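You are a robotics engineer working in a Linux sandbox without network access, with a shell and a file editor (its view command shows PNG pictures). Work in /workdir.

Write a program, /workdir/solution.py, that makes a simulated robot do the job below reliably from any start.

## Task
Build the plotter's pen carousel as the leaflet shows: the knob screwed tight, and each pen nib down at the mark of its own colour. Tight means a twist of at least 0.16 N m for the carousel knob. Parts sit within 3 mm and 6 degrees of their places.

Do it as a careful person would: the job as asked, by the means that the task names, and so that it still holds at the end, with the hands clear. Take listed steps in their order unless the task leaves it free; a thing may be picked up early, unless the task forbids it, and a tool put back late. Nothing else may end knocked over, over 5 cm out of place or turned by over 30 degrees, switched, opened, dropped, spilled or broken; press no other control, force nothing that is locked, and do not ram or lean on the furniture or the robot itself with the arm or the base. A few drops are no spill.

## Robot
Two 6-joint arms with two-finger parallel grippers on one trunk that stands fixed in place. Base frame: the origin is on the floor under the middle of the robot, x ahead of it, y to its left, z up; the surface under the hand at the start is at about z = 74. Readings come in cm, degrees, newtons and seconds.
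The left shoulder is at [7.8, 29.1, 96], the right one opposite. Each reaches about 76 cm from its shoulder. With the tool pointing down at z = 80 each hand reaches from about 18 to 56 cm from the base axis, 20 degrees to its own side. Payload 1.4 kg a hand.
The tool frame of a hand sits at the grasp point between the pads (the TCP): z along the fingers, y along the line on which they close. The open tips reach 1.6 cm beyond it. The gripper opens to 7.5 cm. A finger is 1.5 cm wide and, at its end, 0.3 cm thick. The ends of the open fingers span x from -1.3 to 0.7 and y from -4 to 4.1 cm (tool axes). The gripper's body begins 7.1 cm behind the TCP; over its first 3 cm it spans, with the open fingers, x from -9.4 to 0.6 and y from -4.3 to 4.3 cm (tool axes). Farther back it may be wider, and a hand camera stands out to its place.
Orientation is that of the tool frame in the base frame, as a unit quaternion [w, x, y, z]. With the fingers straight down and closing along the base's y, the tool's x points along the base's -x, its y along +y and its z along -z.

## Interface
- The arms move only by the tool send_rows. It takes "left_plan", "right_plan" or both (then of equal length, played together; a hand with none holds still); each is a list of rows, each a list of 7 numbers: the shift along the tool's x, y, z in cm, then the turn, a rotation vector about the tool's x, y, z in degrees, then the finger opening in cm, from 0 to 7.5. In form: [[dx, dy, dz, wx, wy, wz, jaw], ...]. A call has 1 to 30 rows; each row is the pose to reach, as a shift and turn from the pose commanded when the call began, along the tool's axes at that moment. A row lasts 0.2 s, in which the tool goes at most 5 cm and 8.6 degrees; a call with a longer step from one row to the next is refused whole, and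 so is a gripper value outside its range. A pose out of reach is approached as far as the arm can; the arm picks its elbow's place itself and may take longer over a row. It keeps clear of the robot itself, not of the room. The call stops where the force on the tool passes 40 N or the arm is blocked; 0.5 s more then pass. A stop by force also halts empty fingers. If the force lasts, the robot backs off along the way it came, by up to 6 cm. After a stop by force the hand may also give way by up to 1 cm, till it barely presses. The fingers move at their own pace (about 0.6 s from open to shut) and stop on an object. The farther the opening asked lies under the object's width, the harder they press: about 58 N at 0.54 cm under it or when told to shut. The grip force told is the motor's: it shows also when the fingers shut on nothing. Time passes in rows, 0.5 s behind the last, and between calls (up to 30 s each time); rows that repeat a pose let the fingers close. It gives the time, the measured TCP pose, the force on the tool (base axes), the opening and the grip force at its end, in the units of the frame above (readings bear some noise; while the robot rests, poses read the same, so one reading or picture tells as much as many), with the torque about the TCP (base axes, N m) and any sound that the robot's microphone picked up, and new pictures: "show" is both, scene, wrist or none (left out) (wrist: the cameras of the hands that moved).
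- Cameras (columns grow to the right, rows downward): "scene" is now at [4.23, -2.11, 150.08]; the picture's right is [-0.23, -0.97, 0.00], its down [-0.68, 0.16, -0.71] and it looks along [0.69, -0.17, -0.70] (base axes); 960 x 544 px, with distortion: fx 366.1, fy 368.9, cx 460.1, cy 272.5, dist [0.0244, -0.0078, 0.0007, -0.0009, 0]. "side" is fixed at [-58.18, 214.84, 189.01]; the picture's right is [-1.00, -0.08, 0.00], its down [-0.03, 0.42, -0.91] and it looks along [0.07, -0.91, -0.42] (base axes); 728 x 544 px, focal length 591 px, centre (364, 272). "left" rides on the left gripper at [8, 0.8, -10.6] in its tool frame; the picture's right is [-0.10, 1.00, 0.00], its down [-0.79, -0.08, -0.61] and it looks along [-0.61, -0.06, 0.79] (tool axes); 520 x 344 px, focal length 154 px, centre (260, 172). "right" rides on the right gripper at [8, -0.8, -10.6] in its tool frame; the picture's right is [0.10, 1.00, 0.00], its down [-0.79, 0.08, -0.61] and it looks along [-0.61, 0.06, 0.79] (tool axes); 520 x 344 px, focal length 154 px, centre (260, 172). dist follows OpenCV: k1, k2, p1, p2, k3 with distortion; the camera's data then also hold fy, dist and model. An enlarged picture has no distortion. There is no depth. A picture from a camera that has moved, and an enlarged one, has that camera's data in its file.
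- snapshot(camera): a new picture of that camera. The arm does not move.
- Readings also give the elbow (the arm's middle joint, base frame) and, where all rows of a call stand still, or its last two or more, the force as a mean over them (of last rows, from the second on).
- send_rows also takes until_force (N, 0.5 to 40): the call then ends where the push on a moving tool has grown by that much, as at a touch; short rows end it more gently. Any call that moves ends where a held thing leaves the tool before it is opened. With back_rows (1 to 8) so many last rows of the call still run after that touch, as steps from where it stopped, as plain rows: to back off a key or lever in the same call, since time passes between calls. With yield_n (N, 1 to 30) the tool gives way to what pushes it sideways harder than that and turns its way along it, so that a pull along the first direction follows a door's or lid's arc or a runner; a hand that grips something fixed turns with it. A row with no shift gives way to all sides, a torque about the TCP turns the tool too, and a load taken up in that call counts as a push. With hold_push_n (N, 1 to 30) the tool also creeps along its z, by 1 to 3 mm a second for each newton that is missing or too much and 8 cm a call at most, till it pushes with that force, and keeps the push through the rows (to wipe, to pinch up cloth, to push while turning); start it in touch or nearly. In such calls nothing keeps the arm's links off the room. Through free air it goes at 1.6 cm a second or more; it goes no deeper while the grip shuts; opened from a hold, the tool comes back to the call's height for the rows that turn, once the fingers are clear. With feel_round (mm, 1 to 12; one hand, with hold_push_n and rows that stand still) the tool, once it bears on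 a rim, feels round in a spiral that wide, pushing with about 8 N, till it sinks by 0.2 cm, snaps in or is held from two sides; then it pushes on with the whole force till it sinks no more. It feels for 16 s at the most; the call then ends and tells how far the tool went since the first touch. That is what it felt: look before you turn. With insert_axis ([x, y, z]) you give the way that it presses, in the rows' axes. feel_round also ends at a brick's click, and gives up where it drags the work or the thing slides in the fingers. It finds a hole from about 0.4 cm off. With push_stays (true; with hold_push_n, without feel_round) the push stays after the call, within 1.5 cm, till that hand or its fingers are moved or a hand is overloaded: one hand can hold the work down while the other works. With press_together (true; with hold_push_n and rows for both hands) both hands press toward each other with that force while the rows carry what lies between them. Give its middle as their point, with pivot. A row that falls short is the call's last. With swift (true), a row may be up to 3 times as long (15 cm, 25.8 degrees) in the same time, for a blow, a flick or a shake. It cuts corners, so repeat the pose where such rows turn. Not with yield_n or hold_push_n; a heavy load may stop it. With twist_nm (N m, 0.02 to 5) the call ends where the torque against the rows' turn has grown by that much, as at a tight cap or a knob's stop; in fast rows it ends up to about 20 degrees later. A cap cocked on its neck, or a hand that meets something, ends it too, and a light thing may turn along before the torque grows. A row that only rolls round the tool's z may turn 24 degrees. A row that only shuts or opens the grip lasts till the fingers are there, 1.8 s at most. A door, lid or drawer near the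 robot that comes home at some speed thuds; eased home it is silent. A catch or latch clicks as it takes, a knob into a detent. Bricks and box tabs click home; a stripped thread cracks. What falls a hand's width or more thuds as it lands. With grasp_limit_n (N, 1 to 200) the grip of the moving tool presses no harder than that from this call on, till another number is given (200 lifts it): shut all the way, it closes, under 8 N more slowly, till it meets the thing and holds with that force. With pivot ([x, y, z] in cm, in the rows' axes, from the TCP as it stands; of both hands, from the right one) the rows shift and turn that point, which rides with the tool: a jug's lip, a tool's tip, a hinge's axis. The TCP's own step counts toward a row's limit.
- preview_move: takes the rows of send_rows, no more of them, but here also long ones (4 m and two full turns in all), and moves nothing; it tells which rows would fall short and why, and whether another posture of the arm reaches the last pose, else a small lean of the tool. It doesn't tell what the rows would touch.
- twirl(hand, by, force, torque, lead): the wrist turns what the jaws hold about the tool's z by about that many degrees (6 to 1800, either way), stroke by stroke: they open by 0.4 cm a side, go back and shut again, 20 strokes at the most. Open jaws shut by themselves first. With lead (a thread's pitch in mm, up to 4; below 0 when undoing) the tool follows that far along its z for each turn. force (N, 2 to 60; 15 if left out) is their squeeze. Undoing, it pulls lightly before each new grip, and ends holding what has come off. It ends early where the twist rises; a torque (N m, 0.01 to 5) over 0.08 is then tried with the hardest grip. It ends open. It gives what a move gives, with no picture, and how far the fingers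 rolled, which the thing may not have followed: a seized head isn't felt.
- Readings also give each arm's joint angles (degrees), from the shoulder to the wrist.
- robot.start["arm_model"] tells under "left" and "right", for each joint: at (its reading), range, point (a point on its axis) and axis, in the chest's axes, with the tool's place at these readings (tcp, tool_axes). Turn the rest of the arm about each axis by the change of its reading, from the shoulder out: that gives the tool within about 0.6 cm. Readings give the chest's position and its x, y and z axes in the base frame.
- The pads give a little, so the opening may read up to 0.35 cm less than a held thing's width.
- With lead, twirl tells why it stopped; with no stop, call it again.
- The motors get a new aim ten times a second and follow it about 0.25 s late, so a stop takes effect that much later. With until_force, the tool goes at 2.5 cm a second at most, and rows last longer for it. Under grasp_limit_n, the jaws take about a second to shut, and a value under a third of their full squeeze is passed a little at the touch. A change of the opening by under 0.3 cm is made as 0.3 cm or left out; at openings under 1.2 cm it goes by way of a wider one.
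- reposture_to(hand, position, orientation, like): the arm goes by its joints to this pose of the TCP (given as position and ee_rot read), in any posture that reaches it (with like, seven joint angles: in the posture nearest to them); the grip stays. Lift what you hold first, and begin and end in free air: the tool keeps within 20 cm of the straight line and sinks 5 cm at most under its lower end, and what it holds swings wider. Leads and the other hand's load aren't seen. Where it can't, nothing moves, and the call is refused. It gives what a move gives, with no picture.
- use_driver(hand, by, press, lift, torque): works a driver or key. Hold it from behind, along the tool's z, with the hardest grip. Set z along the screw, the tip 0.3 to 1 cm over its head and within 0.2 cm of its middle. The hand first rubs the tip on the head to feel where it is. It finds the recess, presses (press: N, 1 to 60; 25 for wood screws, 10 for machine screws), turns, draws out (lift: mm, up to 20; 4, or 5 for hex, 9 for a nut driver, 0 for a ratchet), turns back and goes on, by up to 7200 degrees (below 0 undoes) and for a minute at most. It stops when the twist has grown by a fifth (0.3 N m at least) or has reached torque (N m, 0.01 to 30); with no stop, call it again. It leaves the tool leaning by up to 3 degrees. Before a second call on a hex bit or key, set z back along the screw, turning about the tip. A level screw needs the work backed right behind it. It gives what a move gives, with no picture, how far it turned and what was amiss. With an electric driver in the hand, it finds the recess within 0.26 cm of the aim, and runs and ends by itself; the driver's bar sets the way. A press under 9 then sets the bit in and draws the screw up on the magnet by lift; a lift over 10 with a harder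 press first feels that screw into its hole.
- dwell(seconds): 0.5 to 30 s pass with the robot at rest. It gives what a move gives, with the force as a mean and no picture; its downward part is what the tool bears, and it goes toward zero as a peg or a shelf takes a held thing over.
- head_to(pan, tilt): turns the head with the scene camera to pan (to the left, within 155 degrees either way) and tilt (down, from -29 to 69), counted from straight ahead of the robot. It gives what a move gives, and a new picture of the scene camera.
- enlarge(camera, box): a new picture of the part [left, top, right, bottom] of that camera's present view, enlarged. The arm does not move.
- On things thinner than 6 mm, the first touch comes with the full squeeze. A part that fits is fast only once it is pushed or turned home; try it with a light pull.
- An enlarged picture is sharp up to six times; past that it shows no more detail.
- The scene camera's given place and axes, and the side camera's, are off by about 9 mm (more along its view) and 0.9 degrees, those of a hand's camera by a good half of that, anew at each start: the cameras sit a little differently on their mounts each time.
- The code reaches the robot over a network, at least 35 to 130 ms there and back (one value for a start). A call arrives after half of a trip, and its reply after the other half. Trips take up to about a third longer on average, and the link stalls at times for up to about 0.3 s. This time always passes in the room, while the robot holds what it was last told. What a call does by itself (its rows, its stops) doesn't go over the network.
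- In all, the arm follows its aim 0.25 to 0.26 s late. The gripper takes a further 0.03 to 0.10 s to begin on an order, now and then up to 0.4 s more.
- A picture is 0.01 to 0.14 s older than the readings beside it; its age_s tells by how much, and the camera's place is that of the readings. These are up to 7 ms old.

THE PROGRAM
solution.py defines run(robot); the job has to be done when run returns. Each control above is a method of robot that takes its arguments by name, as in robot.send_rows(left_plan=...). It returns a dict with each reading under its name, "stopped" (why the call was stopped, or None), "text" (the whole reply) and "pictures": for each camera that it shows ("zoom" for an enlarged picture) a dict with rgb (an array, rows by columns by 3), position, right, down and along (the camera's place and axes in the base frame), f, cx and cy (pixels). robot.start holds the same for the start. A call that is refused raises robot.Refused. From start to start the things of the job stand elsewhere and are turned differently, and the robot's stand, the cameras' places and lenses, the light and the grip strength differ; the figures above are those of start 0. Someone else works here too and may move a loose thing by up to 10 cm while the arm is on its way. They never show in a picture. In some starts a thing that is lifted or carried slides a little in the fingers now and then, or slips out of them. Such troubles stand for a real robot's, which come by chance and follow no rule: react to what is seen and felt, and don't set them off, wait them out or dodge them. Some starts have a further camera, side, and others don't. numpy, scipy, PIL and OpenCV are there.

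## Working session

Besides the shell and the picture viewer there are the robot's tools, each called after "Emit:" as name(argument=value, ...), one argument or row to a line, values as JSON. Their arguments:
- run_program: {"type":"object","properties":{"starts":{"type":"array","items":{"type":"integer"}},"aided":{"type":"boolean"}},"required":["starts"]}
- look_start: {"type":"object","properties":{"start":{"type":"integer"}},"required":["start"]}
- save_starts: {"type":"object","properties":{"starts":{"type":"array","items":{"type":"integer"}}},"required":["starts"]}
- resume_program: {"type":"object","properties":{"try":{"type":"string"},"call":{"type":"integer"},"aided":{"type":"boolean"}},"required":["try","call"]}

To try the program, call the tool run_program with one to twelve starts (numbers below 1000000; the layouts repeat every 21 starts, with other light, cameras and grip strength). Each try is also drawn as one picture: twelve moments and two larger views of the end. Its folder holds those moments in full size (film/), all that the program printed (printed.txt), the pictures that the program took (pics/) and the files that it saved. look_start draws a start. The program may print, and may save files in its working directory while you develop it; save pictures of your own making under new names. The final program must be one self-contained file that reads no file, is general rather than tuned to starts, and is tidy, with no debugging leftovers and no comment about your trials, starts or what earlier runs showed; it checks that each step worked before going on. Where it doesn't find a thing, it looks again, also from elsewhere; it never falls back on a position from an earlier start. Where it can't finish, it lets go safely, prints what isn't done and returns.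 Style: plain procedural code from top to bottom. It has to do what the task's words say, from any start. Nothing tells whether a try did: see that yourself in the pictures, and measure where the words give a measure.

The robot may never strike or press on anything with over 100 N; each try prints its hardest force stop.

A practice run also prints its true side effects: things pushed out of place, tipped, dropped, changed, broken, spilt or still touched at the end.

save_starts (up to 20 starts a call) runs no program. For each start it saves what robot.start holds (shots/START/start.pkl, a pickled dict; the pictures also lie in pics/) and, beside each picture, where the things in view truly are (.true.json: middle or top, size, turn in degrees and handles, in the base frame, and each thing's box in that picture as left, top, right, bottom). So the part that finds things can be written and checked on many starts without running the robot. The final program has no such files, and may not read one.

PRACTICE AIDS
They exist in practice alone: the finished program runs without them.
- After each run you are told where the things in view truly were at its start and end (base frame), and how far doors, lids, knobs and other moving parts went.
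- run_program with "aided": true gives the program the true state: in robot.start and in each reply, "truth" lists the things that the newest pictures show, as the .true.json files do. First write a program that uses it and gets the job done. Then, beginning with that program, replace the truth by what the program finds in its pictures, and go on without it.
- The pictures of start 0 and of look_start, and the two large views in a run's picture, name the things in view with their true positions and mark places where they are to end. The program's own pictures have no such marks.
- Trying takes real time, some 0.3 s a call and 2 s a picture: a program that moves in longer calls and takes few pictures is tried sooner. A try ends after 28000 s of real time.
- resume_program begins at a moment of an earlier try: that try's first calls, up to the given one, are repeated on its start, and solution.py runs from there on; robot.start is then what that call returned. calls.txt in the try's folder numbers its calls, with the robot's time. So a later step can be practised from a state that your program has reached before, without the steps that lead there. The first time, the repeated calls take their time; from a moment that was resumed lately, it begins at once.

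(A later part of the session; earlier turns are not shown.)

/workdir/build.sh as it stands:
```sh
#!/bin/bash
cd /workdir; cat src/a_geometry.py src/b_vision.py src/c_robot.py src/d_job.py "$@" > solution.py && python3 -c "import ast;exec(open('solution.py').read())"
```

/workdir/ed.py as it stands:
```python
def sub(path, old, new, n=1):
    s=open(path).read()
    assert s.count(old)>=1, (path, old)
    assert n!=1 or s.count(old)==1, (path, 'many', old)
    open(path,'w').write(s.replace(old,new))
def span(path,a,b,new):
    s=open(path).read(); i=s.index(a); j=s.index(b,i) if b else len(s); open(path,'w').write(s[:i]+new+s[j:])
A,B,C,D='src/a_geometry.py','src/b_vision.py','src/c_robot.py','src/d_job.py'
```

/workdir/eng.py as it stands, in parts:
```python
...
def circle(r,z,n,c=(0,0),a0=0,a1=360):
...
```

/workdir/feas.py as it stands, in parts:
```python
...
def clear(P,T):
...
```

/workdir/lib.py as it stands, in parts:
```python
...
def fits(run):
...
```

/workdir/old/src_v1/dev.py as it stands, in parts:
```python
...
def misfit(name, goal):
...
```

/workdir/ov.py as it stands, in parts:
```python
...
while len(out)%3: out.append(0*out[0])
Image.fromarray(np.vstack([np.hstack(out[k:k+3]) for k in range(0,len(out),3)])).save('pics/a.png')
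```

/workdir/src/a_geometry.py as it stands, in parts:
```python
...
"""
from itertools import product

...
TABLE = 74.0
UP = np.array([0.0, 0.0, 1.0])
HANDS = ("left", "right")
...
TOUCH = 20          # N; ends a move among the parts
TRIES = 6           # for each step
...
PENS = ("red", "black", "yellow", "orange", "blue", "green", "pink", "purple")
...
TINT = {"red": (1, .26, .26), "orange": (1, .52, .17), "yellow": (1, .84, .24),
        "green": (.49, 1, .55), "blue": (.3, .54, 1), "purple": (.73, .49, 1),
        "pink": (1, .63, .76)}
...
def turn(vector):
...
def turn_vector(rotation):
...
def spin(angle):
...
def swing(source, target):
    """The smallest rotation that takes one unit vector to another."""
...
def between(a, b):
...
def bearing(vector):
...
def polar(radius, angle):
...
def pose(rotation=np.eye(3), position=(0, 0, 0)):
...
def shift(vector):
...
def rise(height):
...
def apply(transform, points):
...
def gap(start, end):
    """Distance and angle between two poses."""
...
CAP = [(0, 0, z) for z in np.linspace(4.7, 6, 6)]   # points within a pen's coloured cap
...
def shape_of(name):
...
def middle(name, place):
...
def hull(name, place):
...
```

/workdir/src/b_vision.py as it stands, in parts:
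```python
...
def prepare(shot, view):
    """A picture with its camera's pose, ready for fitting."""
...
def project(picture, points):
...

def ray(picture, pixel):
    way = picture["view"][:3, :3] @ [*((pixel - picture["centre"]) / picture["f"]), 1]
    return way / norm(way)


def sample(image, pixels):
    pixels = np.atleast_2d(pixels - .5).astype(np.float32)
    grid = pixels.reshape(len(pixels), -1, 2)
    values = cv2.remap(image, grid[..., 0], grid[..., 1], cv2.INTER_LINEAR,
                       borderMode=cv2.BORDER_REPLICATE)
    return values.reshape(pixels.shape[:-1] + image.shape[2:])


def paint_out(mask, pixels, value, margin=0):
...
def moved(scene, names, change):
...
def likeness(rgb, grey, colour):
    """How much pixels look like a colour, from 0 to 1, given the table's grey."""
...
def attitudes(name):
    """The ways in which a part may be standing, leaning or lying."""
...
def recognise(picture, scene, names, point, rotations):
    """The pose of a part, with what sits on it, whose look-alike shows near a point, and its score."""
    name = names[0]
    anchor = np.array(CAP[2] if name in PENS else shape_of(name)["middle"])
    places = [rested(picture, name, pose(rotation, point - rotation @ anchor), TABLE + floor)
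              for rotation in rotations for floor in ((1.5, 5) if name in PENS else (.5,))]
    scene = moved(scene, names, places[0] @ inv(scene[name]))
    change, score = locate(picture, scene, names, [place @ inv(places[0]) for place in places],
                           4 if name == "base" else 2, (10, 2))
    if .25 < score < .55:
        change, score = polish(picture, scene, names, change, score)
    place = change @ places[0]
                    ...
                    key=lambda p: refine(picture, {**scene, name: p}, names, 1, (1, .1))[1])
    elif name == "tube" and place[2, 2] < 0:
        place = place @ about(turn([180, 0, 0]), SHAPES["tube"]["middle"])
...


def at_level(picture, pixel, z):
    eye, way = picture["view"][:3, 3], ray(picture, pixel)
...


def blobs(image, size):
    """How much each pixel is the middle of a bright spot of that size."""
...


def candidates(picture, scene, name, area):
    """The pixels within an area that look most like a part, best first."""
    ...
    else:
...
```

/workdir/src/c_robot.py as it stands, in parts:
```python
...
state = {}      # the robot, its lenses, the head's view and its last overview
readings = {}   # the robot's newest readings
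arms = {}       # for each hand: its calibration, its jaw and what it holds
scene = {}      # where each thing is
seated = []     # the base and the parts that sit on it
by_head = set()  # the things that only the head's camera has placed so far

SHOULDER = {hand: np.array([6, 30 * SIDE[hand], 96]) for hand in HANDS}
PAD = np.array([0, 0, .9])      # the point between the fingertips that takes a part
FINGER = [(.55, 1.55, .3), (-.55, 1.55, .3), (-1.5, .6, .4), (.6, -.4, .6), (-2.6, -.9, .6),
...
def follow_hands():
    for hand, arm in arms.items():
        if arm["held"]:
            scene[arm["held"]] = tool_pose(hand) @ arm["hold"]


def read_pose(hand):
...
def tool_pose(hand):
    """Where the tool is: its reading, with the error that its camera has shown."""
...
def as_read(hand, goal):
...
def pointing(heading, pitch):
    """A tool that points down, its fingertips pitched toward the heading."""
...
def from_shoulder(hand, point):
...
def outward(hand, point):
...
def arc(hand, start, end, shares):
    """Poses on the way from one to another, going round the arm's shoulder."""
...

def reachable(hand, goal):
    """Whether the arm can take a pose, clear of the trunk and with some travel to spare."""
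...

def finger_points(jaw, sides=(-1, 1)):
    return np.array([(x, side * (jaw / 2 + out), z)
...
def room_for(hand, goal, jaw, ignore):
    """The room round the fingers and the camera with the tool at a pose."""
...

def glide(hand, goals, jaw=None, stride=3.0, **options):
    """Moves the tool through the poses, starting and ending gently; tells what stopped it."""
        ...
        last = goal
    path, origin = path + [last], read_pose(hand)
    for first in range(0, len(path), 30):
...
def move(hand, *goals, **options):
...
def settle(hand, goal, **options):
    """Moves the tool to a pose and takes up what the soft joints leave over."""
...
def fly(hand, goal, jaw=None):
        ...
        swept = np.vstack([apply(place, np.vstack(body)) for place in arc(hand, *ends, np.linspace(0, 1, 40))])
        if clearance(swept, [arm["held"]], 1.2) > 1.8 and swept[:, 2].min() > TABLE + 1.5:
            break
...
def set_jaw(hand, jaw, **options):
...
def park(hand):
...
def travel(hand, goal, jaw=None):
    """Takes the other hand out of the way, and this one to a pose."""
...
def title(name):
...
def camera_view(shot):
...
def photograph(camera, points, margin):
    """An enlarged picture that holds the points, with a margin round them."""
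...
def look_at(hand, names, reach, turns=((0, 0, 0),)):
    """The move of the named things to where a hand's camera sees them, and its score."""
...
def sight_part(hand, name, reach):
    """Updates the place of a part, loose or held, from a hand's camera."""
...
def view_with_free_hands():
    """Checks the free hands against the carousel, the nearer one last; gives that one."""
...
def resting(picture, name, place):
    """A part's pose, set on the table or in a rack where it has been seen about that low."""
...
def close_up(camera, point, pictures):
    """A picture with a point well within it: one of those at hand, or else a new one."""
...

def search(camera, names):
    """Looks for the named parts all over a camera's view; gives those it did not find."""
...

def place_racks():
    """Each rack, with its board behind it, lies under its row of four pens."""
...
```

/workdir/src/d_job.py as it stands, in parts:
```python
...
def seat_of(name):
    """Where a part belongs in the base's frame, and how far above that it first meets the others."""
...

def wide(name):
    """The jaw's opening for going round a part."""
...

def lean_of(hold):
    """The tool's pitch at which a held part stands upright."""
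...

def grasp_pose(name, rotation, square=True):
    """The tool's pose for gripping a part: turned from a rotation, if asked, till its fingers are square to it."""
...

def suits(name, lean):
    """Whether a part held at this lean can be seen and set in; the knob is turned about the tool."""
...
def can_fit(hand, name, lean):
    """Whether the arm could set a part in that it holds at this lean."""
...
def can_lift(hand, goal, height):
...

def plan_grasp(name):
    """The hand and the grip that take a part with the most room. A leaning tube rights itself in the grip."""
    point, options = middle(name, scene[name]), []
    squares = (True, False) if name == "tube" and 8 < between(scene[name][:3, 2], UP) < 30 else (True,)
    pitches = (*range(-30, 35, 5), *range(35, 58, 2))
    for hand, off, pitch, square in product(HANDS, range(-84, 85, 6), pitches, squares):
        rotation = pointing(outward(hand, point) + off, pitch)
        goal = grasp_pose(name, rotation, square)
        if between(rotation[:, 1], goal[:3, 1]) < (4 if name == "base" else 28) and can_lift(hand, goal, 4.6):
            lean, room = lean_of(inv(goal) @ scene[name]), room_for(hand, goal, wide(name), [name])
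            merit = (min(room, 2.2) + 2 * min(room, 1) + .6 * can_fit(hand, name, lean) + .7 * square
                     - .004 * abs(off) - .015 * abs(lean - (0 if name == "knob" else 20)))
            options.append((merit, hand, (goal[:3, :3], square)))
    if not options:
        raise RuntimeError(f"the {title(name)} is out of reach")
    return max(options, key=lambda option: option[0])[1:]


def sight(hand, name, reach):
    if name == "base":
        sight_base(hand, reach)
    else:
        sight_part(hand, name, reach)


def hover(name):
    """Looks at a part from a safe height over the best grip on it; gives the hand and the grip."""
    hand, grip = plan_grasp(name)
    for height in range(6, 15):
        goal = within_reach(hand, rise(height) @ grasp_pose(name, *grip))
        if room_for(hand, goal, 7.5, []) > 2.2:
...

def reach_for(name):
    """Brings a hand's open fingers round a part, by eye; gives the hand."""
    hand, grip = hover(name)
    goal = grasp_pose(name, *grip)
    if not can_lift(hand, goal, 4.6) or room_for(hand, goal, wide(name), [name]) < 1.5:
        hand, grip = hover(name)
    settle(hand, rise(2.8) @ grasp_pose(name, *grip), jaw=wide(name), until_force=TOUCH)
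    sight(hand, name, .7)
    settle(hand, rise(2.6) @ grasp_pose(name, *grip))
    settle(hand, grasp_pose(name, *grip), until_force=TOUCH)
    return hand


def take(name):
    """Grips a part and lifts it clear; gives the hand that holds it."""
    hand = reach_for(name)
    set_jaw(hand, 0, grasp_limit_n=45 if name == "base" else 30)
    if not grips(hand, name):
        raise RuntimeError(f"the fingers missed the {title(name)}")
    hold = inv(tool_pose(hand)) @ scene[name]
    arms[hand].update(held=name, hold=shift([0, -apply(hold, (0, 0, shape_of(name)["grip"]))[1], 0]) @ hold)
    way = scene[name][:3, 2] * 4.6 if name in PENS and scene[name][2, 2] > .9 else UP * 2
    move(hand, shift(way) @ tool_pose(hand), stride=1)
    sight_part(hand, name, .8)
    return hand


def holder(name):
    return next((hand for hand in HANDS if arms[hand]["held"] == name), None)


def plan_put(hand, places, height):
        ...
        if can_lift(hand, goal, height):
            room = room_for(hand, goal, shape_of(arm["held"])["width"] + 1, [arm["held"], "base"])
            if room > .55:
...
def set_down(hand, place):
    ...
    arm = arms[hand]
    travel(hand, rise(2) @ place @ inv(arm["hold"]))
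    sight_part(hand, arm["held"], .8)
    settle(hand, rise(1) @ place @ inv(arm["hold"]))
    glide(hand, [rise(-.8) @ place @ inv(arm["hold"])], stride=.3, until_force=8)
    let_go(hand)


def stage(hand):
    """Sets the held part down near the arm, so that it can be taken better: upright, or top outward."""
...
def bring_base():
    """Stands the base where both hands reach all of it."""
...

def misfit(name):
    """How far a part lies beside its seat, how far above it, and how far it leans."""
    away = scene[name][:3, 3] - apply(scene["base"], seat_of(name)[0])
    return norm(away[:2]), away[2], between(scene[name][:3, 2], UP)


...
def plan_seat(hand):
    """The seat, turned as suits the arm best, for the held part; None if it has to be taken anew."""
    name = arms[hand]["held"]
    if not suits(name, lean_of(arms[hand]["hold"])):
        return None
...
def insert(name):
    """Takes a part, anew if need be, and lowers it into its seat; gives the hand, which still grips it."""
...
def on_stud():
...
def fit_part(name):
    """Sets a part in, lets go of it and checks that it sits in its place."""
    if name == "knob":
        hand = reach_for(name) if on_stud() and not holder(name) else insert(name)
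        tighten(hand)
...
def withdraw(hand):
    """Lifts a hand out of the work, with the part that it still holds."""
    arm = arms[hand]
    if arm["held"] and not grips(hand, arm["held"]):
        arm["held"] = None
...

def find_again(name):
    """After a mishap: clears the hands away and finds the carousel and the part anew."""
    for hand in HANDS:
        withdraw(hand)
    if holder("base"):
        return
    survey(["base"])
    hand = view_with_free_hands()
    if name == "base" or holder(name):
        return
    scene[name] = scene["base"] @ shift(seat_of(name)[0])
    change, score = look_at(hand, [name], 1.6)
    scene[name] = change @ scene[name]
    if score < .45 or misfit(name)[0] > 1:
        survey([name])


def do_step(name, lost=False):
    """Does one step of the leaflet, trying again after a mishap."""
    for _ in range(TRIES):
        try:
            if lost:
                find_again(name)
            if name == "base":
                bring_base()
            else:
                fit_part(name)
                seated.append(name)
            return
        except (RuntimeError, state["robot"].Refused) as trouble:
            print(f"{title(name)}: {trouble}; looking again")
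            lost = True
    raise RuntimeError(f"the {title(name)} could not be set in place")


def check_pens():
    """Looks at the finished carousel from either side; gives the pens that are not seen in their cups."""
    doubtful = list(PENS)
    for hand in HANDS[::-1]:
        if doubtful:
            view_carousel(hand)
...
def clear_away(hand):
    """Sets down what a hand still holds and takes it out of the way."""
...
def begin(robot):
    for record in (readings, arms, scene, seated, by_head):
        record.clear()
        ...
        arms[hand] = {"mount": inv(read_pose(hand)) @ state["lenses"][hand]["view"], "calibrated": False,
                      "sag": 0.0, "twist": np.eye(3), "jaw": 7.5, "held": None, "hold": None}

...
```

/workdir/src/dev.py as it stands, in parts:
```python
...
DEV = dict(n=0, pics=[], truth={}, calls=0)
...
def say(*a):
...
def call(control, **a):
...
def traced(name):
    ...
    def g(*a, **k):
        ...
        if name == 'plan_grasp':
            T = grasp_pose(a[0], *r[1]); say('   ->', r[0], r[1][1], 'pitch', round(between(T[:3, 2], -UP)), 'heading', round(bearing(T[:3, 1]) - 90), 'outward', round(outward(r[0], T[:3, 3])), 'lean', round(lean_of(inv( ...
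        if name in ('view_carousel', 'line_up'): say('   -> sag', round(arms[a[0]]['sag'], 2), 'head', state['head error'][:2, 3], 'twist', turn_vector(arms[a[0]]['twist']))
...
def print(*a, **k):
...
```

```bash
cd /workdir && cat > /tmp/e1.py <<'E'
from ed import *
# ---- vision
span(B,'def at_level(','def blobs(','')
span(B,'def ray(','def sample(','')
sub(B,'''    elif name == "tube" and place[2, 2] < 0:''','''    elif name == "tube" and place[:3, 2] @ (.3, 0, 1) < 0:''')
span(B,'def candidates(',None,'''def candidates(picture, scene, name, last):
    """The points of the table that look most like a part, best first; its last place is favoured."""
    per_cm, (low, high) = 6, AREA[[0, 2]]
    points = np.mgrid[low[0]:high[0]:1 / per_cm, low[1]:high[1]:1 / per_cm, low[2]:low[2] + 1][..., 0].T
    pixels = project(picture, points)
    rgb, grey = sample(picture["rgb"], pixels), picture["grey"]
    size = per_cm * {"base": 4.5, "disc": 3.5, "tube": 1, "knob": 1.1}.get(name, .7)
    light = np.log(rgb / grey + .1)
    if name == "base":
        heat = np.prod([cv2.GaussianBlur(likeness(rgb, grey, colour), (0, 0), size)
                        for colour in ("red", "yellow", "green", "blue")], 0)
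    elif name in TINT:
        heat = blobs(likeness(rgb, grey, name), size)
    else:
        heat = blobs(light.max(2) + light.min(2) if name == "knob" else -light.max(2), size)
    weight = picture["free"].astype(np.float32)
    for other, place in scene.items():
        if "rack" not in other:
            paint_out(weight, project(picture, hull(other, place)), .1, 4)
    heat = heat * sample(weight, pixels) * ((pixels > 0) & (pixels < picture["size"])).all(2)
    if last is not None:
        heat *= .2 + np.exp(-(norm(points[..., :2] - last[:2, 3], axis=2) / 16) ** 2)
    for _ in range(14 if name == "tube" else 6):
        _, peak, _, cell = cv2.minMaxLoc(heat)
        if peak <= 0:
            return
        yield points[cell[::-1]]
        cv2.circle(heat, cell, int(2.5 * per_cm + size), 0, -1)
''')
sub(A,'''UP = np.array''','''AREA = np.array([(24, -72, 76), (75, -72, 76), (75, 38, 76), (24, 38, 76)], float)   # where parts are sought
UP = np.array''')
# ---- robot
sub(C,'''by_head = set()  # the things that only the head's camera has placed so far
''','''by_head = set()  # the things that only the head's camera has placed so far
doubts = []     # where the present part was thought to be when something went wrong
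failed = []     # the tool's poses at which gripping it has not worked
''')
span(C,'def reachable(','def finger_points(','''def joints(hand, goal):
    """The arm's joint angles at a pose, from the shoulder out; the elbow's is 0 beyond its reach."""
    goal = as_read(hand, goal)
    wrist = apply(goal, WRIST) - SHOULDER[hand]
    local = spin(-bearing(wrist)) @ goal[:3, :3]
    pitch = np.degrees(np.arctan2(local[0, 2], local[2, 2])) % 360
    local = turn([0, -pitch, 0]) @ local
    sway = np.degrees(np.arctan2(-local[1, 2], local[2, 2]))
    roll = bearing((turn([-sway, 0, 0]) @ local)[:, 0])
    span = np.array([wrist[2], norm(wrist[:2]) - 2]) - polar(7.4, pitch)
    bend = np.degrees(np.arccos(np.clip((span @ span - 26.4 ** 2 - 25.22 ** 2) / (2 * 26.4 * 25.22), -1, 1)))
    shoulder = bearing(span) - bearing((26.4, 0) + polar(25.22, bend))
    return np.array([bearing(wrist), shoulder, bend, pitch - shoulder - bend - 13.76, sway, roll])


def reachable(hand, goal, least_bend=18):
    """Whether the arm can take a pose, clear of the trunk and with some travel to spare."""
    wrist = apply(as_read(hand, goal), WRIST)
    if min(norm(from_shoulder(hand, goal[:3, 3])) - 24, norm(from_shoulder(hand, wrist)) - 19.5,
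           norm(wrist[:2]) - 23) < 0:
        return False
    _, shoulder, bend, flex, sway, roll = joints(hand, goal)
    return least_bend < bend < 155 and shoulder > -80 and max(abs(flex), abs(sway), abs(roll) - 30) < 83


def within_reach(hand, goal):
    """A pose on the way, drawn toward the shoulder or away from it as far as the arm needs."""
    away = np.array([*polar(1, outward(hand, goal[:3, 3])), 0])
    options = (shift(away * step) @ goal for step in sorted(np.arange(-15, 8, .5), key=abs))
    return next((option for option in options if reachable(hand, option, 28)), goal)


''')
sub(C,'''PAD = np''','''WRIST = (-4.4, 0, -16.63)       # in the tool's frame
PAD = np''')
span(C,'def glide(','    path, origin = path + [last]','''def paced(hand, start, end, stride):
    """Poses, one for each row, that start and end gently and hurry neither the tool nor a joint."""
    shares = np.linspace(0, 1, 25)
    way = arc(hand, start, end, shares)
    effort = np.cumsum([0] + [max(*np.divide(gap(a, b), (stride, 5.2)), *abs(joints(hand, a) - joints(hand, b))[1:3] / 3)
                              for a, b in zip(way, way[1:])])
    eased = (1 - np.cos(np.linspace(0, np.pi, int(effort[-1]) + 2)[1:])) / 2
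    return arc(hand, start, end, np.interp(eased * effort[-1], effort, shares))


def glide(hand, goals, jaw=None, stride=3.0, **options):
    """Moves the tool through the poses; tells what stopped it."""
    arm, path, last = arms[hand], [], tool_pose(hand)
    arm["jaw"] = arm["jaw"] if jaw is None else jaw
    for goal in goals:
        if max(gap(last, goal)) > .01:
            path += paced(hand, last, goal, stride)
        last = goal
''')
sub(C,'''    if arm["held"]:
        body.append(hull(arm["held"], arm["hold"]))
''','''    room, floor = (3, TABLE + 1.5) if arm["held"] else (3.5, TABLE + 8)
    if arm["held"]:
        body.append(hull(arm["held"], arm["hold"]))
''')
sub(C,'''1.2) > 1.8 and swept[:, 2].min() > TABLE + 1.5:''','''1.2) > room and swept[:, 2].min() > floor:''')
span(C,'def search(','def place_racks(','''def is_possible(name, place):
    """Whether a pose keeps a part out of the carousel's body, and a pen out of the other pens."""
    if name == "base" or "base" not in scene:
        return True
    beside, above, _ = misfit(name, place)
    twins = [middle(other, scene[other]) for other in PENS if name in PENS and other != name and other in scene]
    return (beside > 1.5 or above > -1.2) and all(norm(middle(name, place) - twin) > 1.1 for twin in twins)


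def search(camera, names):
    """Looks for the named parts all over a camera's view; gives those it did not find."""
    overview, pictures, missing = photograph(camera, AREA, 2), [], list(names)
    if camera == "scene":
        state["overview"] = overview
    for name in names:
        group = list(seated) if name == "base" else [name]
        known = {other: place for other, place in scene.items() if other not in missing + group}
        trial, best = {**known, **{part: scene.get(part, np.eye(4)) for part in group}}, (None, .4)
        rotations = [np.eye(3)] if name in PENS and "left rack" not in scene else attitudes(name)
        for point in candidates(overview, known, name, scene.get(name)):
            picture = close_up(camera, point, pictures)
            place, score = recognise(picture, trial, group, point, rotations)
            if is_possible(name, place):
                place = resting(picture, name, place)
                score *= .75 ** sum(norm(middle(name, place) - doubt) < 2.5 for doubt in doubts)
                best = max(best, (place, score), key=lambda fit: fit[1])
            if best[1] > .47:
                break
        if best[0] is not None:
            scene.update(moved({part: trial[part] for part in group}, group, best[0] @ inv(trial[name])))
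            missing.remove(name)
            (by_head.add if camera == "scene" else by_head.discard)(name)
    return missing


def lookouts(names):
    """Hands and poses for looking down where the parts last were, then all over the table."""
    spots = [(scene[name][:2, 3], off) for name in names if name in scene for off in (-55, 55, 0)]
    for spot, off in spots + [(spot, 0) for spot in product((58, 38), (-48, -18, 12))]:
        point = np.array([*spot, TABLE + 17])
        hand = min(HANDS, key=lambda hand: norm(from_shoulder(hand, point)))
        goal = within_reach(hand, pose(pointing(outward(hand, point) + off, 15), point))
        if reachable(hand, goal) and not arms[hand]["held"]:
            yield hand, goal


def survey(names):
    """Finds the named parts anew: with the head turned this way and that, then with the hands' cameras."""
    for hand in HANDS:
        park(hand)
    for pan, tilt in ((-12, 59), (-35, 55), (12, 55)):
        state["head"] = camera_view(call("head_to", pan=pan, tilt=tilt)["pictures"]["scene"])
        names = search("scene", names)
        if not names:
            return
    for hand, goal in lookouts(names):
        travel(hand, goal, 7.5)
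        names = search(hand, names)
        if not names:
            return
    raise RuntimeError("not found: " + ", ".join(map(title, names)))


''')
# ---- job
span(D,'def wide(name)','def lean_of(','''def grip_of(name, style):
    """The point of a part that goes between the pads, and its width there."""
    form = shape_of(name)
    return (form["middle"], 2 * form["middle"][2]) if style == "endwise" else ((0, 0, form["grip"]), form["width"])


def wide(name, style="square"):
    """The jaw's opening for going round a part."""
    return min(7.5, grip_of(name, style)[1] + (1.6 if name in PENS else 2.6))


def grips(hand):
    return abs(readings[hand + "_opening"] - arms[hand]["width"]) < .55


''')
span(D,'def grasp_pose(','def suits(','''def grasp_pose(name, rotation, style="square"):
    """The tool's pose for gripping a part, turned from a rotation: square to it, endwise, or free as given."""
    place, closing = scene[name], rotation[:, 1]
    if name == "base":
        closing = max((place[:3, :3] @ spin(90 * i)[:, 0] for i in range(4)), key=closing.dot)
    elif style != "free":
        along = place[:3, 2] * (closing @ place[:3, 2])
        closing = along if style == "endwise" else closing - along
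    rotation = swing(rotation[:, 1], closing / (norm(closing) + 1e-9)) @ rotation
    goal = pose(rotation, apply(place, grip_of(name, style)[0]) - rotation @ PAD)
    tips = apply(goal, finger_points(wide(name, style)))
    return rise(max(0, hull(name, place)[:, 2].min() + .2 - tips[:, 2].min())) @ goal


''')
span(D,'def plan_grasp(','def sight(','''def plan_grasp(name):
    """The hand and the grip that take a part with the most room.

    A leaning tube rights itself in a free grip; a lying part may be taken by its ends."""
    point, tilt, options = middle(name, scene[name]), between(scene[name][:3, 2], UP), []
    styles = {"square": .7}
    if name == "tube" and 8 < tilt < 30:
        styles["free"] = 0
    if name not in ("base", "disc") and abs(tilt - 90) < 30:
        styles["endwise"] = -.3
    pitches = (*range(-30, 35, 5), *range(35, 58, 2))
    for hand, off, pitch, style in product(HANDS, range(-84, 85, 6), pitches, styles):
        rotation = pointing(outward(hand, point) + off, pitch)
        goal = grasp_pose(name, rotation, style)
        if between(rotation[:, 1], goal[:3, 1]) < (4 if name == "base" else 28) and can_lift(hand, goal, 4.6):
            room = room_for(hand, goal, wide(name, style), [name])
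            merit = min(room, 2.2) + 2 * min(room, 1) + styles[style] - .004 * abs(off)
            merit -= sum(distance < 2.5 and angle < 25 for distance, angle in (gap(goal, old) for old in failed))
            if style == "endwise":
                merit -= 1 + .015 * abs(pitch - 15)
            else:
                lean = lean_of(inv(goal) @ scene[name])
                merit += .6 * can_fit(hand, name, lean) - .015 * abs(lean - (0 if name == "knob" else 20))
            options.append((merit, hand, (goal[:3, :3], style)))
    if not options:
        raise RuntimeError(f"the {title(name)} is out of reach")
    return max(options, key=lambda option: option[0])[1:]


''')
span(D,'def reach_for(','def holder(','''def reach_for(name):
    """Brings a hand's open fingers round a part, by eye; gives the hand and the style of its grip."""
    hand, grip = hover(name)
    goal = grasp_pose(name, *grip)
    if not can_lift(hand, goal, 4.6) or room_for(hand, goal, wide(name, grip[1]), [name]) < 1.5:
        hand, grip = hover(name)
    settle(hand, rise(2.8) @ grasp_pose(name, *grip), jaw=wide(name, grip[1]), until_force=TOUCH)
    sight(hand, name, .7)
    failed.append(grasp_pose(name, *grip))
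    settle(hand, rise(2.6) @ grasp_pose(name, *grip))
    settle(hand, grasp_pose(name, *grip), until_force=TOUCH)
    return hand, grip[1]


def take(name):
    """Grips a part and lifts it clear; gives the hand that holds it."""
    hand, style = reach_for(name)
    point, arms[hand]["width"] = grip_of(name, style)
    set_jaw(hand, 0, grasp_limit_n=45 if name == "base" else 30)
    if not grips(hand):
        raise RuntimeError(f"the fingers missed the {title(name)}")
    failed.clear()
    hold = inv(tool_pose(hand)) @ scene[name]
    arms[hand].update(held=name, hold=shift([0, -apply(hold, point)[1], 0]) @ hold)
    way = scene[name][:3, 2] * 4.6 if name in PENS and scene[name][2, 2] > .9 else UP * 2
    move(hand, shift(way) @ tool_pose(hand), stride=1)
    sight_part(hand, name, .8)
    return hand


''')
sub(D,'''shape_of(arm["held"])["width"] + 1,''','''arm["width"] + 1,''')
sub(D,'''    travel(hand, rise(2) @ place @ inv(arm["hold"]))
    sight_part(hand, arm["held"], .8)
    settle(hand, rise(1) @ place @ inv(arm["hold"]))
    glide(hand, [rise(-.8) @ place @ inv(arm["hold"])], stride=.3, until_force=8)
''','''    travel(hand, rise(2) @ place @ inv(arm["hold"]))
    with suppress(RuntimeError):
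        sight_part(hand, arm["held"], .8)
    settle(hand, rise(1) @ place @ inv(arm["hold"]), until_force=TOUCH)
    glide(hand, [rise(-.8) @ place @ inv(arm["hold"])], stride=.3, until_force=8)
''')
sub(A,'from itertools import product','from contextlib import suppress\nfrom itertools import product')
sub(D,'''room_for(hand, goal, wide(name), [name])
                options''','''room_for(hand, goal, arm["width"] + 1.3, [name])
                options''')
sub(D,'''def misfit(name):
    """How far a part lies beside its seat, how far above it, and how far it leans."""
    away = scene[name][:3, 3] - apply(scene["base"], seat_of(name)[0])
    return norm(away[:2]), away[2], between(scene[name][:3, 2], UP)
''','''def misfit(name, place=None):
    """How far a part lies beside its seat, how far above it, and how far it leans."""
    place = scene[name] if place is None else place
    away = place[:3, 3] - apply(scene["base"], seat_of(name)[0])
    return norm(away[:2]), away[2], between(place[:3, 2], UP)
''')
sub(D,'''    name = arms[hand]["held"]
    if not suits(name, lean_of(arms[hand]["hold"])):''','''    name, hold = arms[hand]["held"], arms[hand]["hold"]
    if abs(hold[1, 2]) > .5 or not suits(name, lean_of(hold)):''')
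sub(D,'hand = reach_for(name) if on_stud()','hand = reach_for(name)[0] if on_stud()')
sub(D,'not grips(hand, arm["held"])','not grips(hand)')
span(D,'def find_again(','def check_pens(','''def find_again(name):
    """After a mishap: clears the hands away and finds the carousel and the part anew."""
    for hand in HANDS:
        withdraw(hand)
    if holder(name):
        try:
            sight_part(holder(name), name, 1.5)
        except RuntimeError:
            stage(holder(name))
    if holder("base"):
        return
    survey(["base"])
    hand = view_with_free_hands()
    if name == "base" or holder(name):
        return
    last, scene[name] = scene[name], scene["base"] @ shift(seat_of(name)[0])
    change, score = look_at(hand, [name], 1.6)
    scene[name] = change @ scene[name]
    if score < .45 or misfit(name)[0] > 1 or misfit(name)[1] < -.5:
        scene[name] = last
        survey([name])


def do_step(name, lost=False):
    """Does one step of the leaflet, trying again after a mishap."""
    doubts.clear()
    for _ in range(TRIES):
        try:
            if lost:
                find_again(name)
            if name == "base":
                bring_base()
            else:
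                fit_part(name)
                seated.append(name)
            return
        except (RuntimeError, state["robot"].Refused) as trouble:
            print(f"{title(name)}: {trouble}; looking again")
            if name in by_head:
                doubts.append(middle(name, scene[name]))
            lost = True
    raise RuntimeError(f"the {title(name)} could not be set in place")


''')
sub(D,'(readings, arms, scene, seated, by_head)','(readings, arms, scene, seated, by_head, failed)')
sub(D,'"held": None, "hold": None}','"held": None, "hold": None, "width": 0.0}')
sub('src/dev.py',"wide(a[0]), [a[0]]), 1))","wide(a[0], r[1][1]), [a[0]]), 1))")
E
python3 /tmp/e1.py && ./build.sh src/dev.py && grep -n "ray(\|at_level" src/[abcd]_*.py
```

```text
src/a_geometry.py:17:AREA = np.array([(24, -72, 76), (75, -72, 76), (75, 38, 76), (24, 38, 76)], float)   # where parts are sought
src/a_geometry.py:18:UP = np.array([0.0, 0.0, 1.0])
src/a_geometry.py:37:    return Rotation.from_rotvec(np.asarray(vector, float), degrees=True).as_matrix()
src/a_geometry.py:63:    return radius * np.array([np.cos(np.radians(angle)), np.sin(np.radians(angle))])
src/a_geometry.py:85:    return np.asarray(points, float) @ transform[:3, :3].T + transform[:3, 3]
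src/a_geometry.py:136:    solids = np.array(solids, float)
src/a_geometry.py:144:    return {"solids": solids, "holes": np.array(holes, float).reshape(-1, 6),
src/a_geometry.py:146:            "hull": np.array(hull), "middle": np.array([0, 0, solids[:, 5].max() / 2]),
src/a_geometry.py:168:    inner = np.array([(.55, 3.75, 1.55), (-.55, 3.75, 1.55), (-1.49, 3.75, .56), (-2.55, 3.75, -.9)])
src/a_geometry.py:169:    pairs = [*zip(inner, inner[1:]), (np.array([.55, 4.02, 1.55]), np.array([.57, 4.34, -.4]))]
src/b_vision.py:9:            "centre": np.array([shot["cx"], shot["cy"]]), "size": np.array(rgb.shape[1::-1]),
src/b_vision.py:137:    across = (np.array(cv2.minMaxLoc(total)[3]) - span) / per_cm
src/b_vision.py:237:    anchor = np.array(CAP[2] if name in PENS else shape_of(name)["middle"])
src/c_robot.py:13:SHOULDER = {hand: np.array([6, 30 * SIDE[hand], 96]) for hand in HANDS}
src/c_robot.py:15:PAD = np.array([0, 0, .9])      # the point between the fingertips that takes a part
src/c_robot.py:98:    span = np.array([wrist[2], norm(wrist[:2]) - 2]) - polar(7.4, pitch)
src/c_robot.py:101:    return np.array([bearing(wrist), shoulder, bend, pitch - shoulder - bend - 13.76, sway, roll])
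src/c_robot.py:116:    away = np.array([*polar(1, outward(hand, goal[:3, 3])), 0])
src/c_robot.py:122:    return np.array([(x, side * (jaw / 2 + out), z)
src/c_robot.py:421:        point = np.array([*spot, TABLE + 17])
src/c_robot.py:447:    feet = np.array(sorted((scene[name][:3, 3] for name in PENS), key=lambda foot: foot[1]))
src/c_robot.py:458:    patch = np.array([(*polar(share * radius, angle), 0) for share in (.3, .7, 1) for angle in range(0, 360, 15)])
src/c_robot.py:461:        spot = np.array([*np.add(wish, step), TABLE])
src/d_job.py:184:    away = np.array([*polar(1, outward(hand, spot)), 0])
```

```bash
cd /workdir && cat > t_cand.py <<'E'
from lib import *
import json,re
def load(png):
    c=json.load(open(png[:-3]+'json')); c['rgb']=np.array(Image.open(png).convert('RGB'))
    return prepare(c,pose(Rotation.from_matrix(np.stack([c['right'],c['down'],c['along']],1)).as_matrix(),c['position']))
if __name__=='__main__':
  seen=set()
  for d in sorted(glob.glob('runs/01[0124]_*'),reverse=True):
    s=d.split('start')[1]
    if s in seen: continue
    seen.add(s)
    z=sorted(glob.glob(d+'/pics/*_zoom.png'))[0]; p=load(z)
    if p['size'][0]<900: print(d,'?'); continue
    F=pickle.load(open(d+'/fits.pkl','rb'))[1]['before']
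    if 'fingers' in F: F=[f for f in pickle.load(open(d+'/fits.pkl','rb')) if 'base' in f['before']][0]['before']
    sc={}; out=[]
    for n in ('base','disc')+PENS+('knob','tube'):
        a=apply(F[n],CAP[2]) if n in PENS else middle(n,F[n])
        dd=[norm(project(p,c)-project(p,a))/p['f']*norm(a-p['view'][:3,3]) for c in candidates(p,sc,n,None)]
        k=next((i for i,x in enumerate(dd) if x<(4 if n=='base' else 2)),None)
        if k!=0 or dd[0]>1.2: out.append((n,k,round(min(dd),1)))
        sc[n]=F[n]
    print(s,out)
E
python3 t_cand.py 2>&1 | sed 's/np.float64//g'
```

```text
7 [('base', 0, (1.6)), ('black', 2, (0.4)), ('pink', 3, (0.6)), ('knob', 2, (0.2))]
6 [('green', 1, (0.1)), ('pink', 2, (0.6)), ('tube', None, (2.4))]
20 [('black', 3, (0.1)), ('pink', 3, (1.1)), ('knob', 2, (0.4))]
19 [('disc', 0, (1.3)), ('black', 1, (0.3)), ('green', 1, (0.7))]
18 [('disc', 0, (1.2))]
17 [('black', 2, (0.3)), ('knob', 1, (0.2))]
15 [('disc', 0, (1.2)), ('black', 1, (0.2)), ('pink', 2, (0.9))]
14 [('disc', 0, (1.2)), ('black', 1, (0.3)), ('pink', 1, (0.7))]
13 [('black', 2, (0.3)), ('tube', 2, (1.6))]
11 [('disc', 0, (1.9)), ('black', 1, (0.3)), ('pink', 2, (0.8)), ('tube', 6, (1.5))]
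10 [('disc', 0, (1.6)), ('pink', 1, (0.5)), ('tube', 1, (1.6))]
1 [('black', 2, (0.4)), ('pink', 2, (0.6)), ('knob', 1, (0.2))]
9 [('base', 0, (1.5)), ('black', 2, (0.2)), ('pink', 3, (0.7)), ('knob', 2, (0.7)), ('tube', 4, (1.7))]
8 [('black', 2, (0.2)), ('orange', 0, (1.8)), ('pink', 2, (0.6)), ('knob', 5, (0.1))]
5 [('black', None, (14.8)), ('pink', 4, (0.9)), ('knob', 1, (0.3))]
2 [('black', 1, (0.2)), ('pink', 2, (0.6)), ('knob', 1, (0.4)), ('tube', 7, (1.6))]
16 [('base', 0, (1.8)), ('disc', 0, (1.3)), ('pink', 2, (1.1)), ('tube', 7, (1.6))]
12 [('black', 2, (0.3)), ('pink', 1, (0.6)), ('tube', 1, (1.2))]
4 [('black', 3, (0.3)), ('pink', 4, (0.9)), ('tube', 1, (0.8))]
3 [('base', 0, (1.4)), ('black', 2, (0.3)), ('pink', 3, (0.9)), ('knob', 1, (1.0))]
0 [('base', 0, (1.3)), ('disc', 0, (1.5)), ('pink', 5, (0.8)), ('knob', 2, (0.3))]
```

```bash
cd /workdir && cat > /tmp/t2.py <<'E'
import sys; sys.path.insert(0,'/workdir')
from t_cand import *
out=[]
for d,n in (('012_start5','black'),('011_start0','pink'),('012_start8','knob'),('014_start6','tube')):
    d='runs/'+d; p=load(sorted(glob.glob(d+'/pics/*_zoom.png'))[0])
    F=[f for f in pickle.load(open(d+'/fits.pkl','rb')) if 'base' in f['before']][0]['before']
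    order=('base','disc')+PENS+('knob','tube'); sc={k:F[k] for k in order[:order.index(n)]}
    im=p['rgb'].astype(np.uint8).copy()
    for i,c in enumerate(candidates(p,sc,n,None)):
        u,v=project(p,c).astype(int); cv2.circle(im,(u,v),9,(255,0,255),1); cv2.putText(im,str(i),(u+9,v),0,.5,(255,0,255),2)
    out.append(im[:400,80:880])
Image.fromarray(np.vstack([np.hstack(out[:2]),np.hstack(out[2:])])).save('pics/a.png')
E
ls -d runs/011*; python3 /tmp/t2.py
```

```text
runs/011_start0
runs/011_start3
runs/011_start4
runs/011_start9
```

View /workdir/pics/a.png

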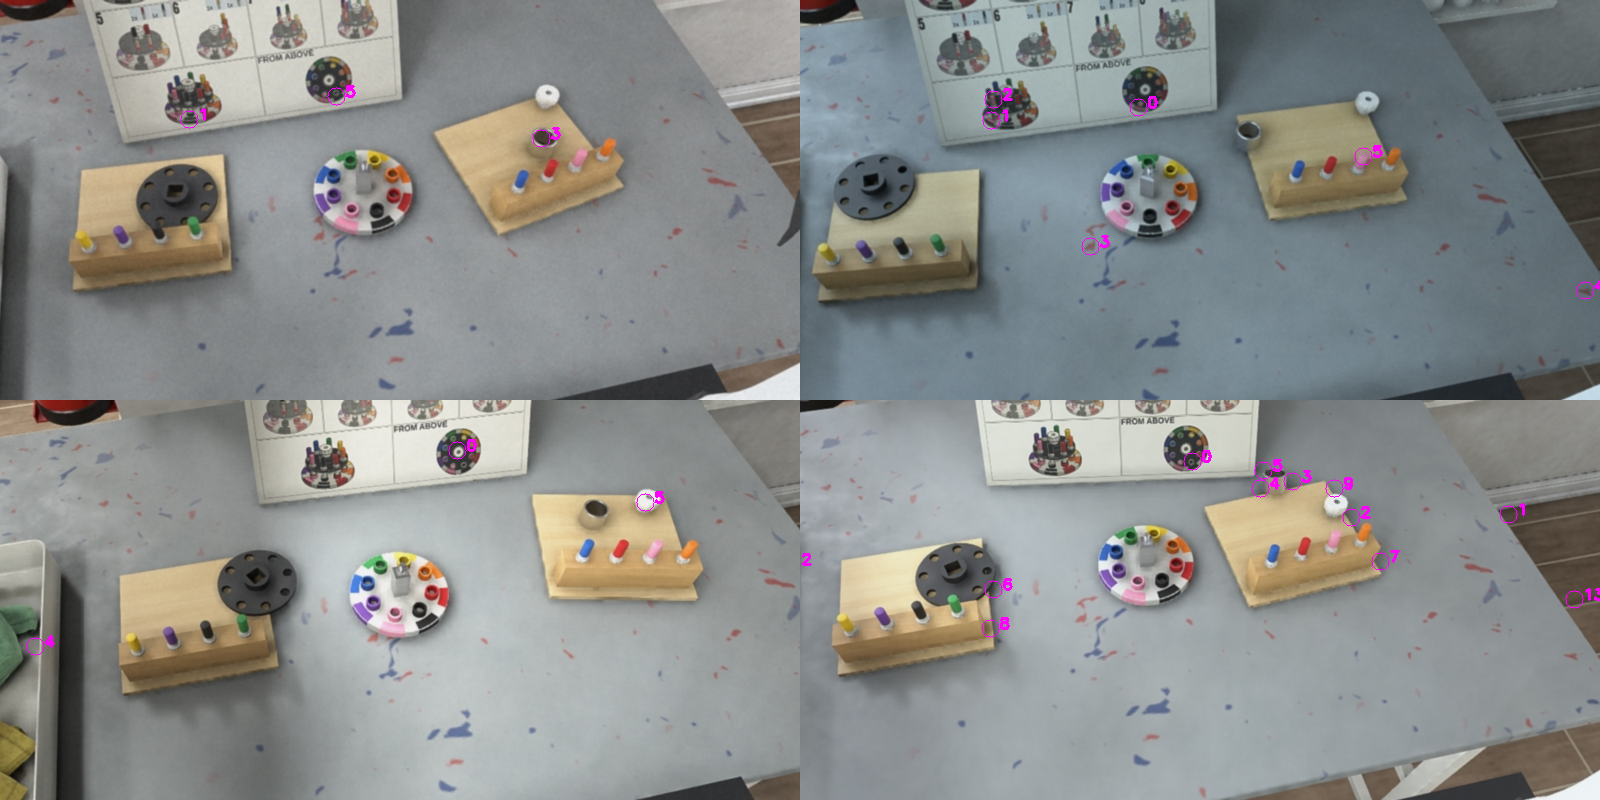

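```bash
cd /workdir && cat > /tmp/t3.py <<'E'
import sys; sys.path.insert(0,'/workdir')
from t_cand import *
for d,n in (('012_start5','black'),('014_start6','tube')):
    d='runs/'+d; p=load(sorted(glob.glob(d+'/pics/*_zoom.png'))[0])
    F=[f for f in pickle.load(open(d+'/fits.pkl','rb')) if 'base' in f['before']][0]['before']
    order=('base','disc')+PENS+('knob','tube'); sc={k:F[k] for k in order[:order.index(n)]}
    print(middle(n,F[n]),[tuple(c[:2].round(1).tolist()) for c in candidates(p,sc,n,None)])
E
python3 /tmp/t3.py; grep -h "tube .* true" runs/014_start6/log.txt | head -3
```

```text
[47.21 11.66 79.18] [(35.8, 36.7), (69.2, 6.8), (55.5, 36.3), (55.0, -42.8), (50.3, 37.5), (69.2, -15.3)]
[ 67.47 -36.81  76.29] [(74.5, -25.7), (54.0, -69.0), (58.3, -45.8), (67.0, -39.7), (66.7, -34.3), (70.2, -36.0), (56.3, 7.3), (49.7, -46.7), (50.0, 8.3), (64.3, -45.5), (28.8, 35.2), (26.0, 37.5), (66.8, 36.2), (38.0, -70.0)]
  L12 tube 0.27 g41 at [ 56.99 -43.87  75.58] moved [-1.49  2.38 -0.32] [56.3  3.5  1.8] tilt 56.4 true [68.8, -37.2, 75.9] y3.0 t19
  L13 tube 0.64 g41 at [ 67.66 -36.91  76.08] moved [-2.79 -0.32  0.18] [-0.9 19.7  0.2] tilt 19.7 true [68.8, -37.2, 75.9] y3.0 t19
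  L28 tube 0.58 g7 at [ 69.03 -37.29  76.22] moved [ 0.25 -0.96 -0.07] [-1.2 -1.5  0.5] tilt 18.4 true [68.8, -37.2, 75.9] y3.0 t19
```

```bash
cd /workdir && python3 - <<'E'
from ed import *
sub(B,'range(14 if name == "tube" else 6)','range(20 if name == "tube" else 10)')
sub(B,'4 if name == "base" else 2, (10, 2))','4 if name == "base" else 2.5, (10, 2))')
E
cat > src/x5.py <<'E'

# ---- practice only: let parts fall on purpose, to exercise the recovery
import random
DROPS = {n: 1 for n in DROP_NAMES}
_glide5 = glide
def glide(hand, goals, jaw=None, stride=3.0, **options):
    name = arms[hand]['held']
    if not (name and DROPS.get(name) and gap(tool_pose(hand), goals[0])[0] > 9 and abs(tool_pose(hand)[2, 3] - goals[0][2, 3]) < 1.5):
        return _glide5(hand, goals, jaw, stride, **options)
    DROPS[name] -= 1
    rng = random.Random(f"{name}{state['robot'].start['left_position']}{state['robot'].start['pictures']['scene']['position']}")
    path = paced(hand, tool_pose(hand), goals[0], stride)
    k = int(np.argmin([abs(gap(path[0], p)[0] / gap(path[0], path[-1])[0] - s) for s in [rng.uniform(0, 1)] for p in path]))
    say('DROP', name, 'at', path[k][:3, 3], f'{k}/{len(path)}')
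    if k > 22: _glide5(hand, [path[k - 10]]); path, k = path[k - 9:], 9
    path = (path + [path[-1]] * 4)[:k + 4]; o = read_pose(hand)
    rows = [[*s[:3, 3].tolist(), *turn_vector(s[:3, :3]).tolist(), 0.0 if i < k - 1 else min(7.5, arms[hand]['width'] + 2)] for i, p in enumerate(path) for s in [inv(o) @ as_read(hand, p)]]
    call('send_rows', **{hand + '_plan': rows}); set_jaw(hand, 0)
    return 'DROPPED'
_do5 = do_step
def do_step(name, lost=False):
    try: _do5(name, lost)
    except RuntimeError as e:
        print('GAVE UP', e)
        for hand in HANDS: clear_away(hand); arms[hand]['held'] = None
        seated.append(name) if name in PENS else None
        DEV.setdefault('gave', []).append(name)
_chk5 = check_pens
def check_pens(): return [n for n in _chk5() if n not in DEV.get('gave', [])]
E
echo 'DROP_NAMES = ("tube","knob")+PENS' > src/x6.py; ./build.sh src/dev.py src/x6.py src/x5.py
```

```text
(no output)
```

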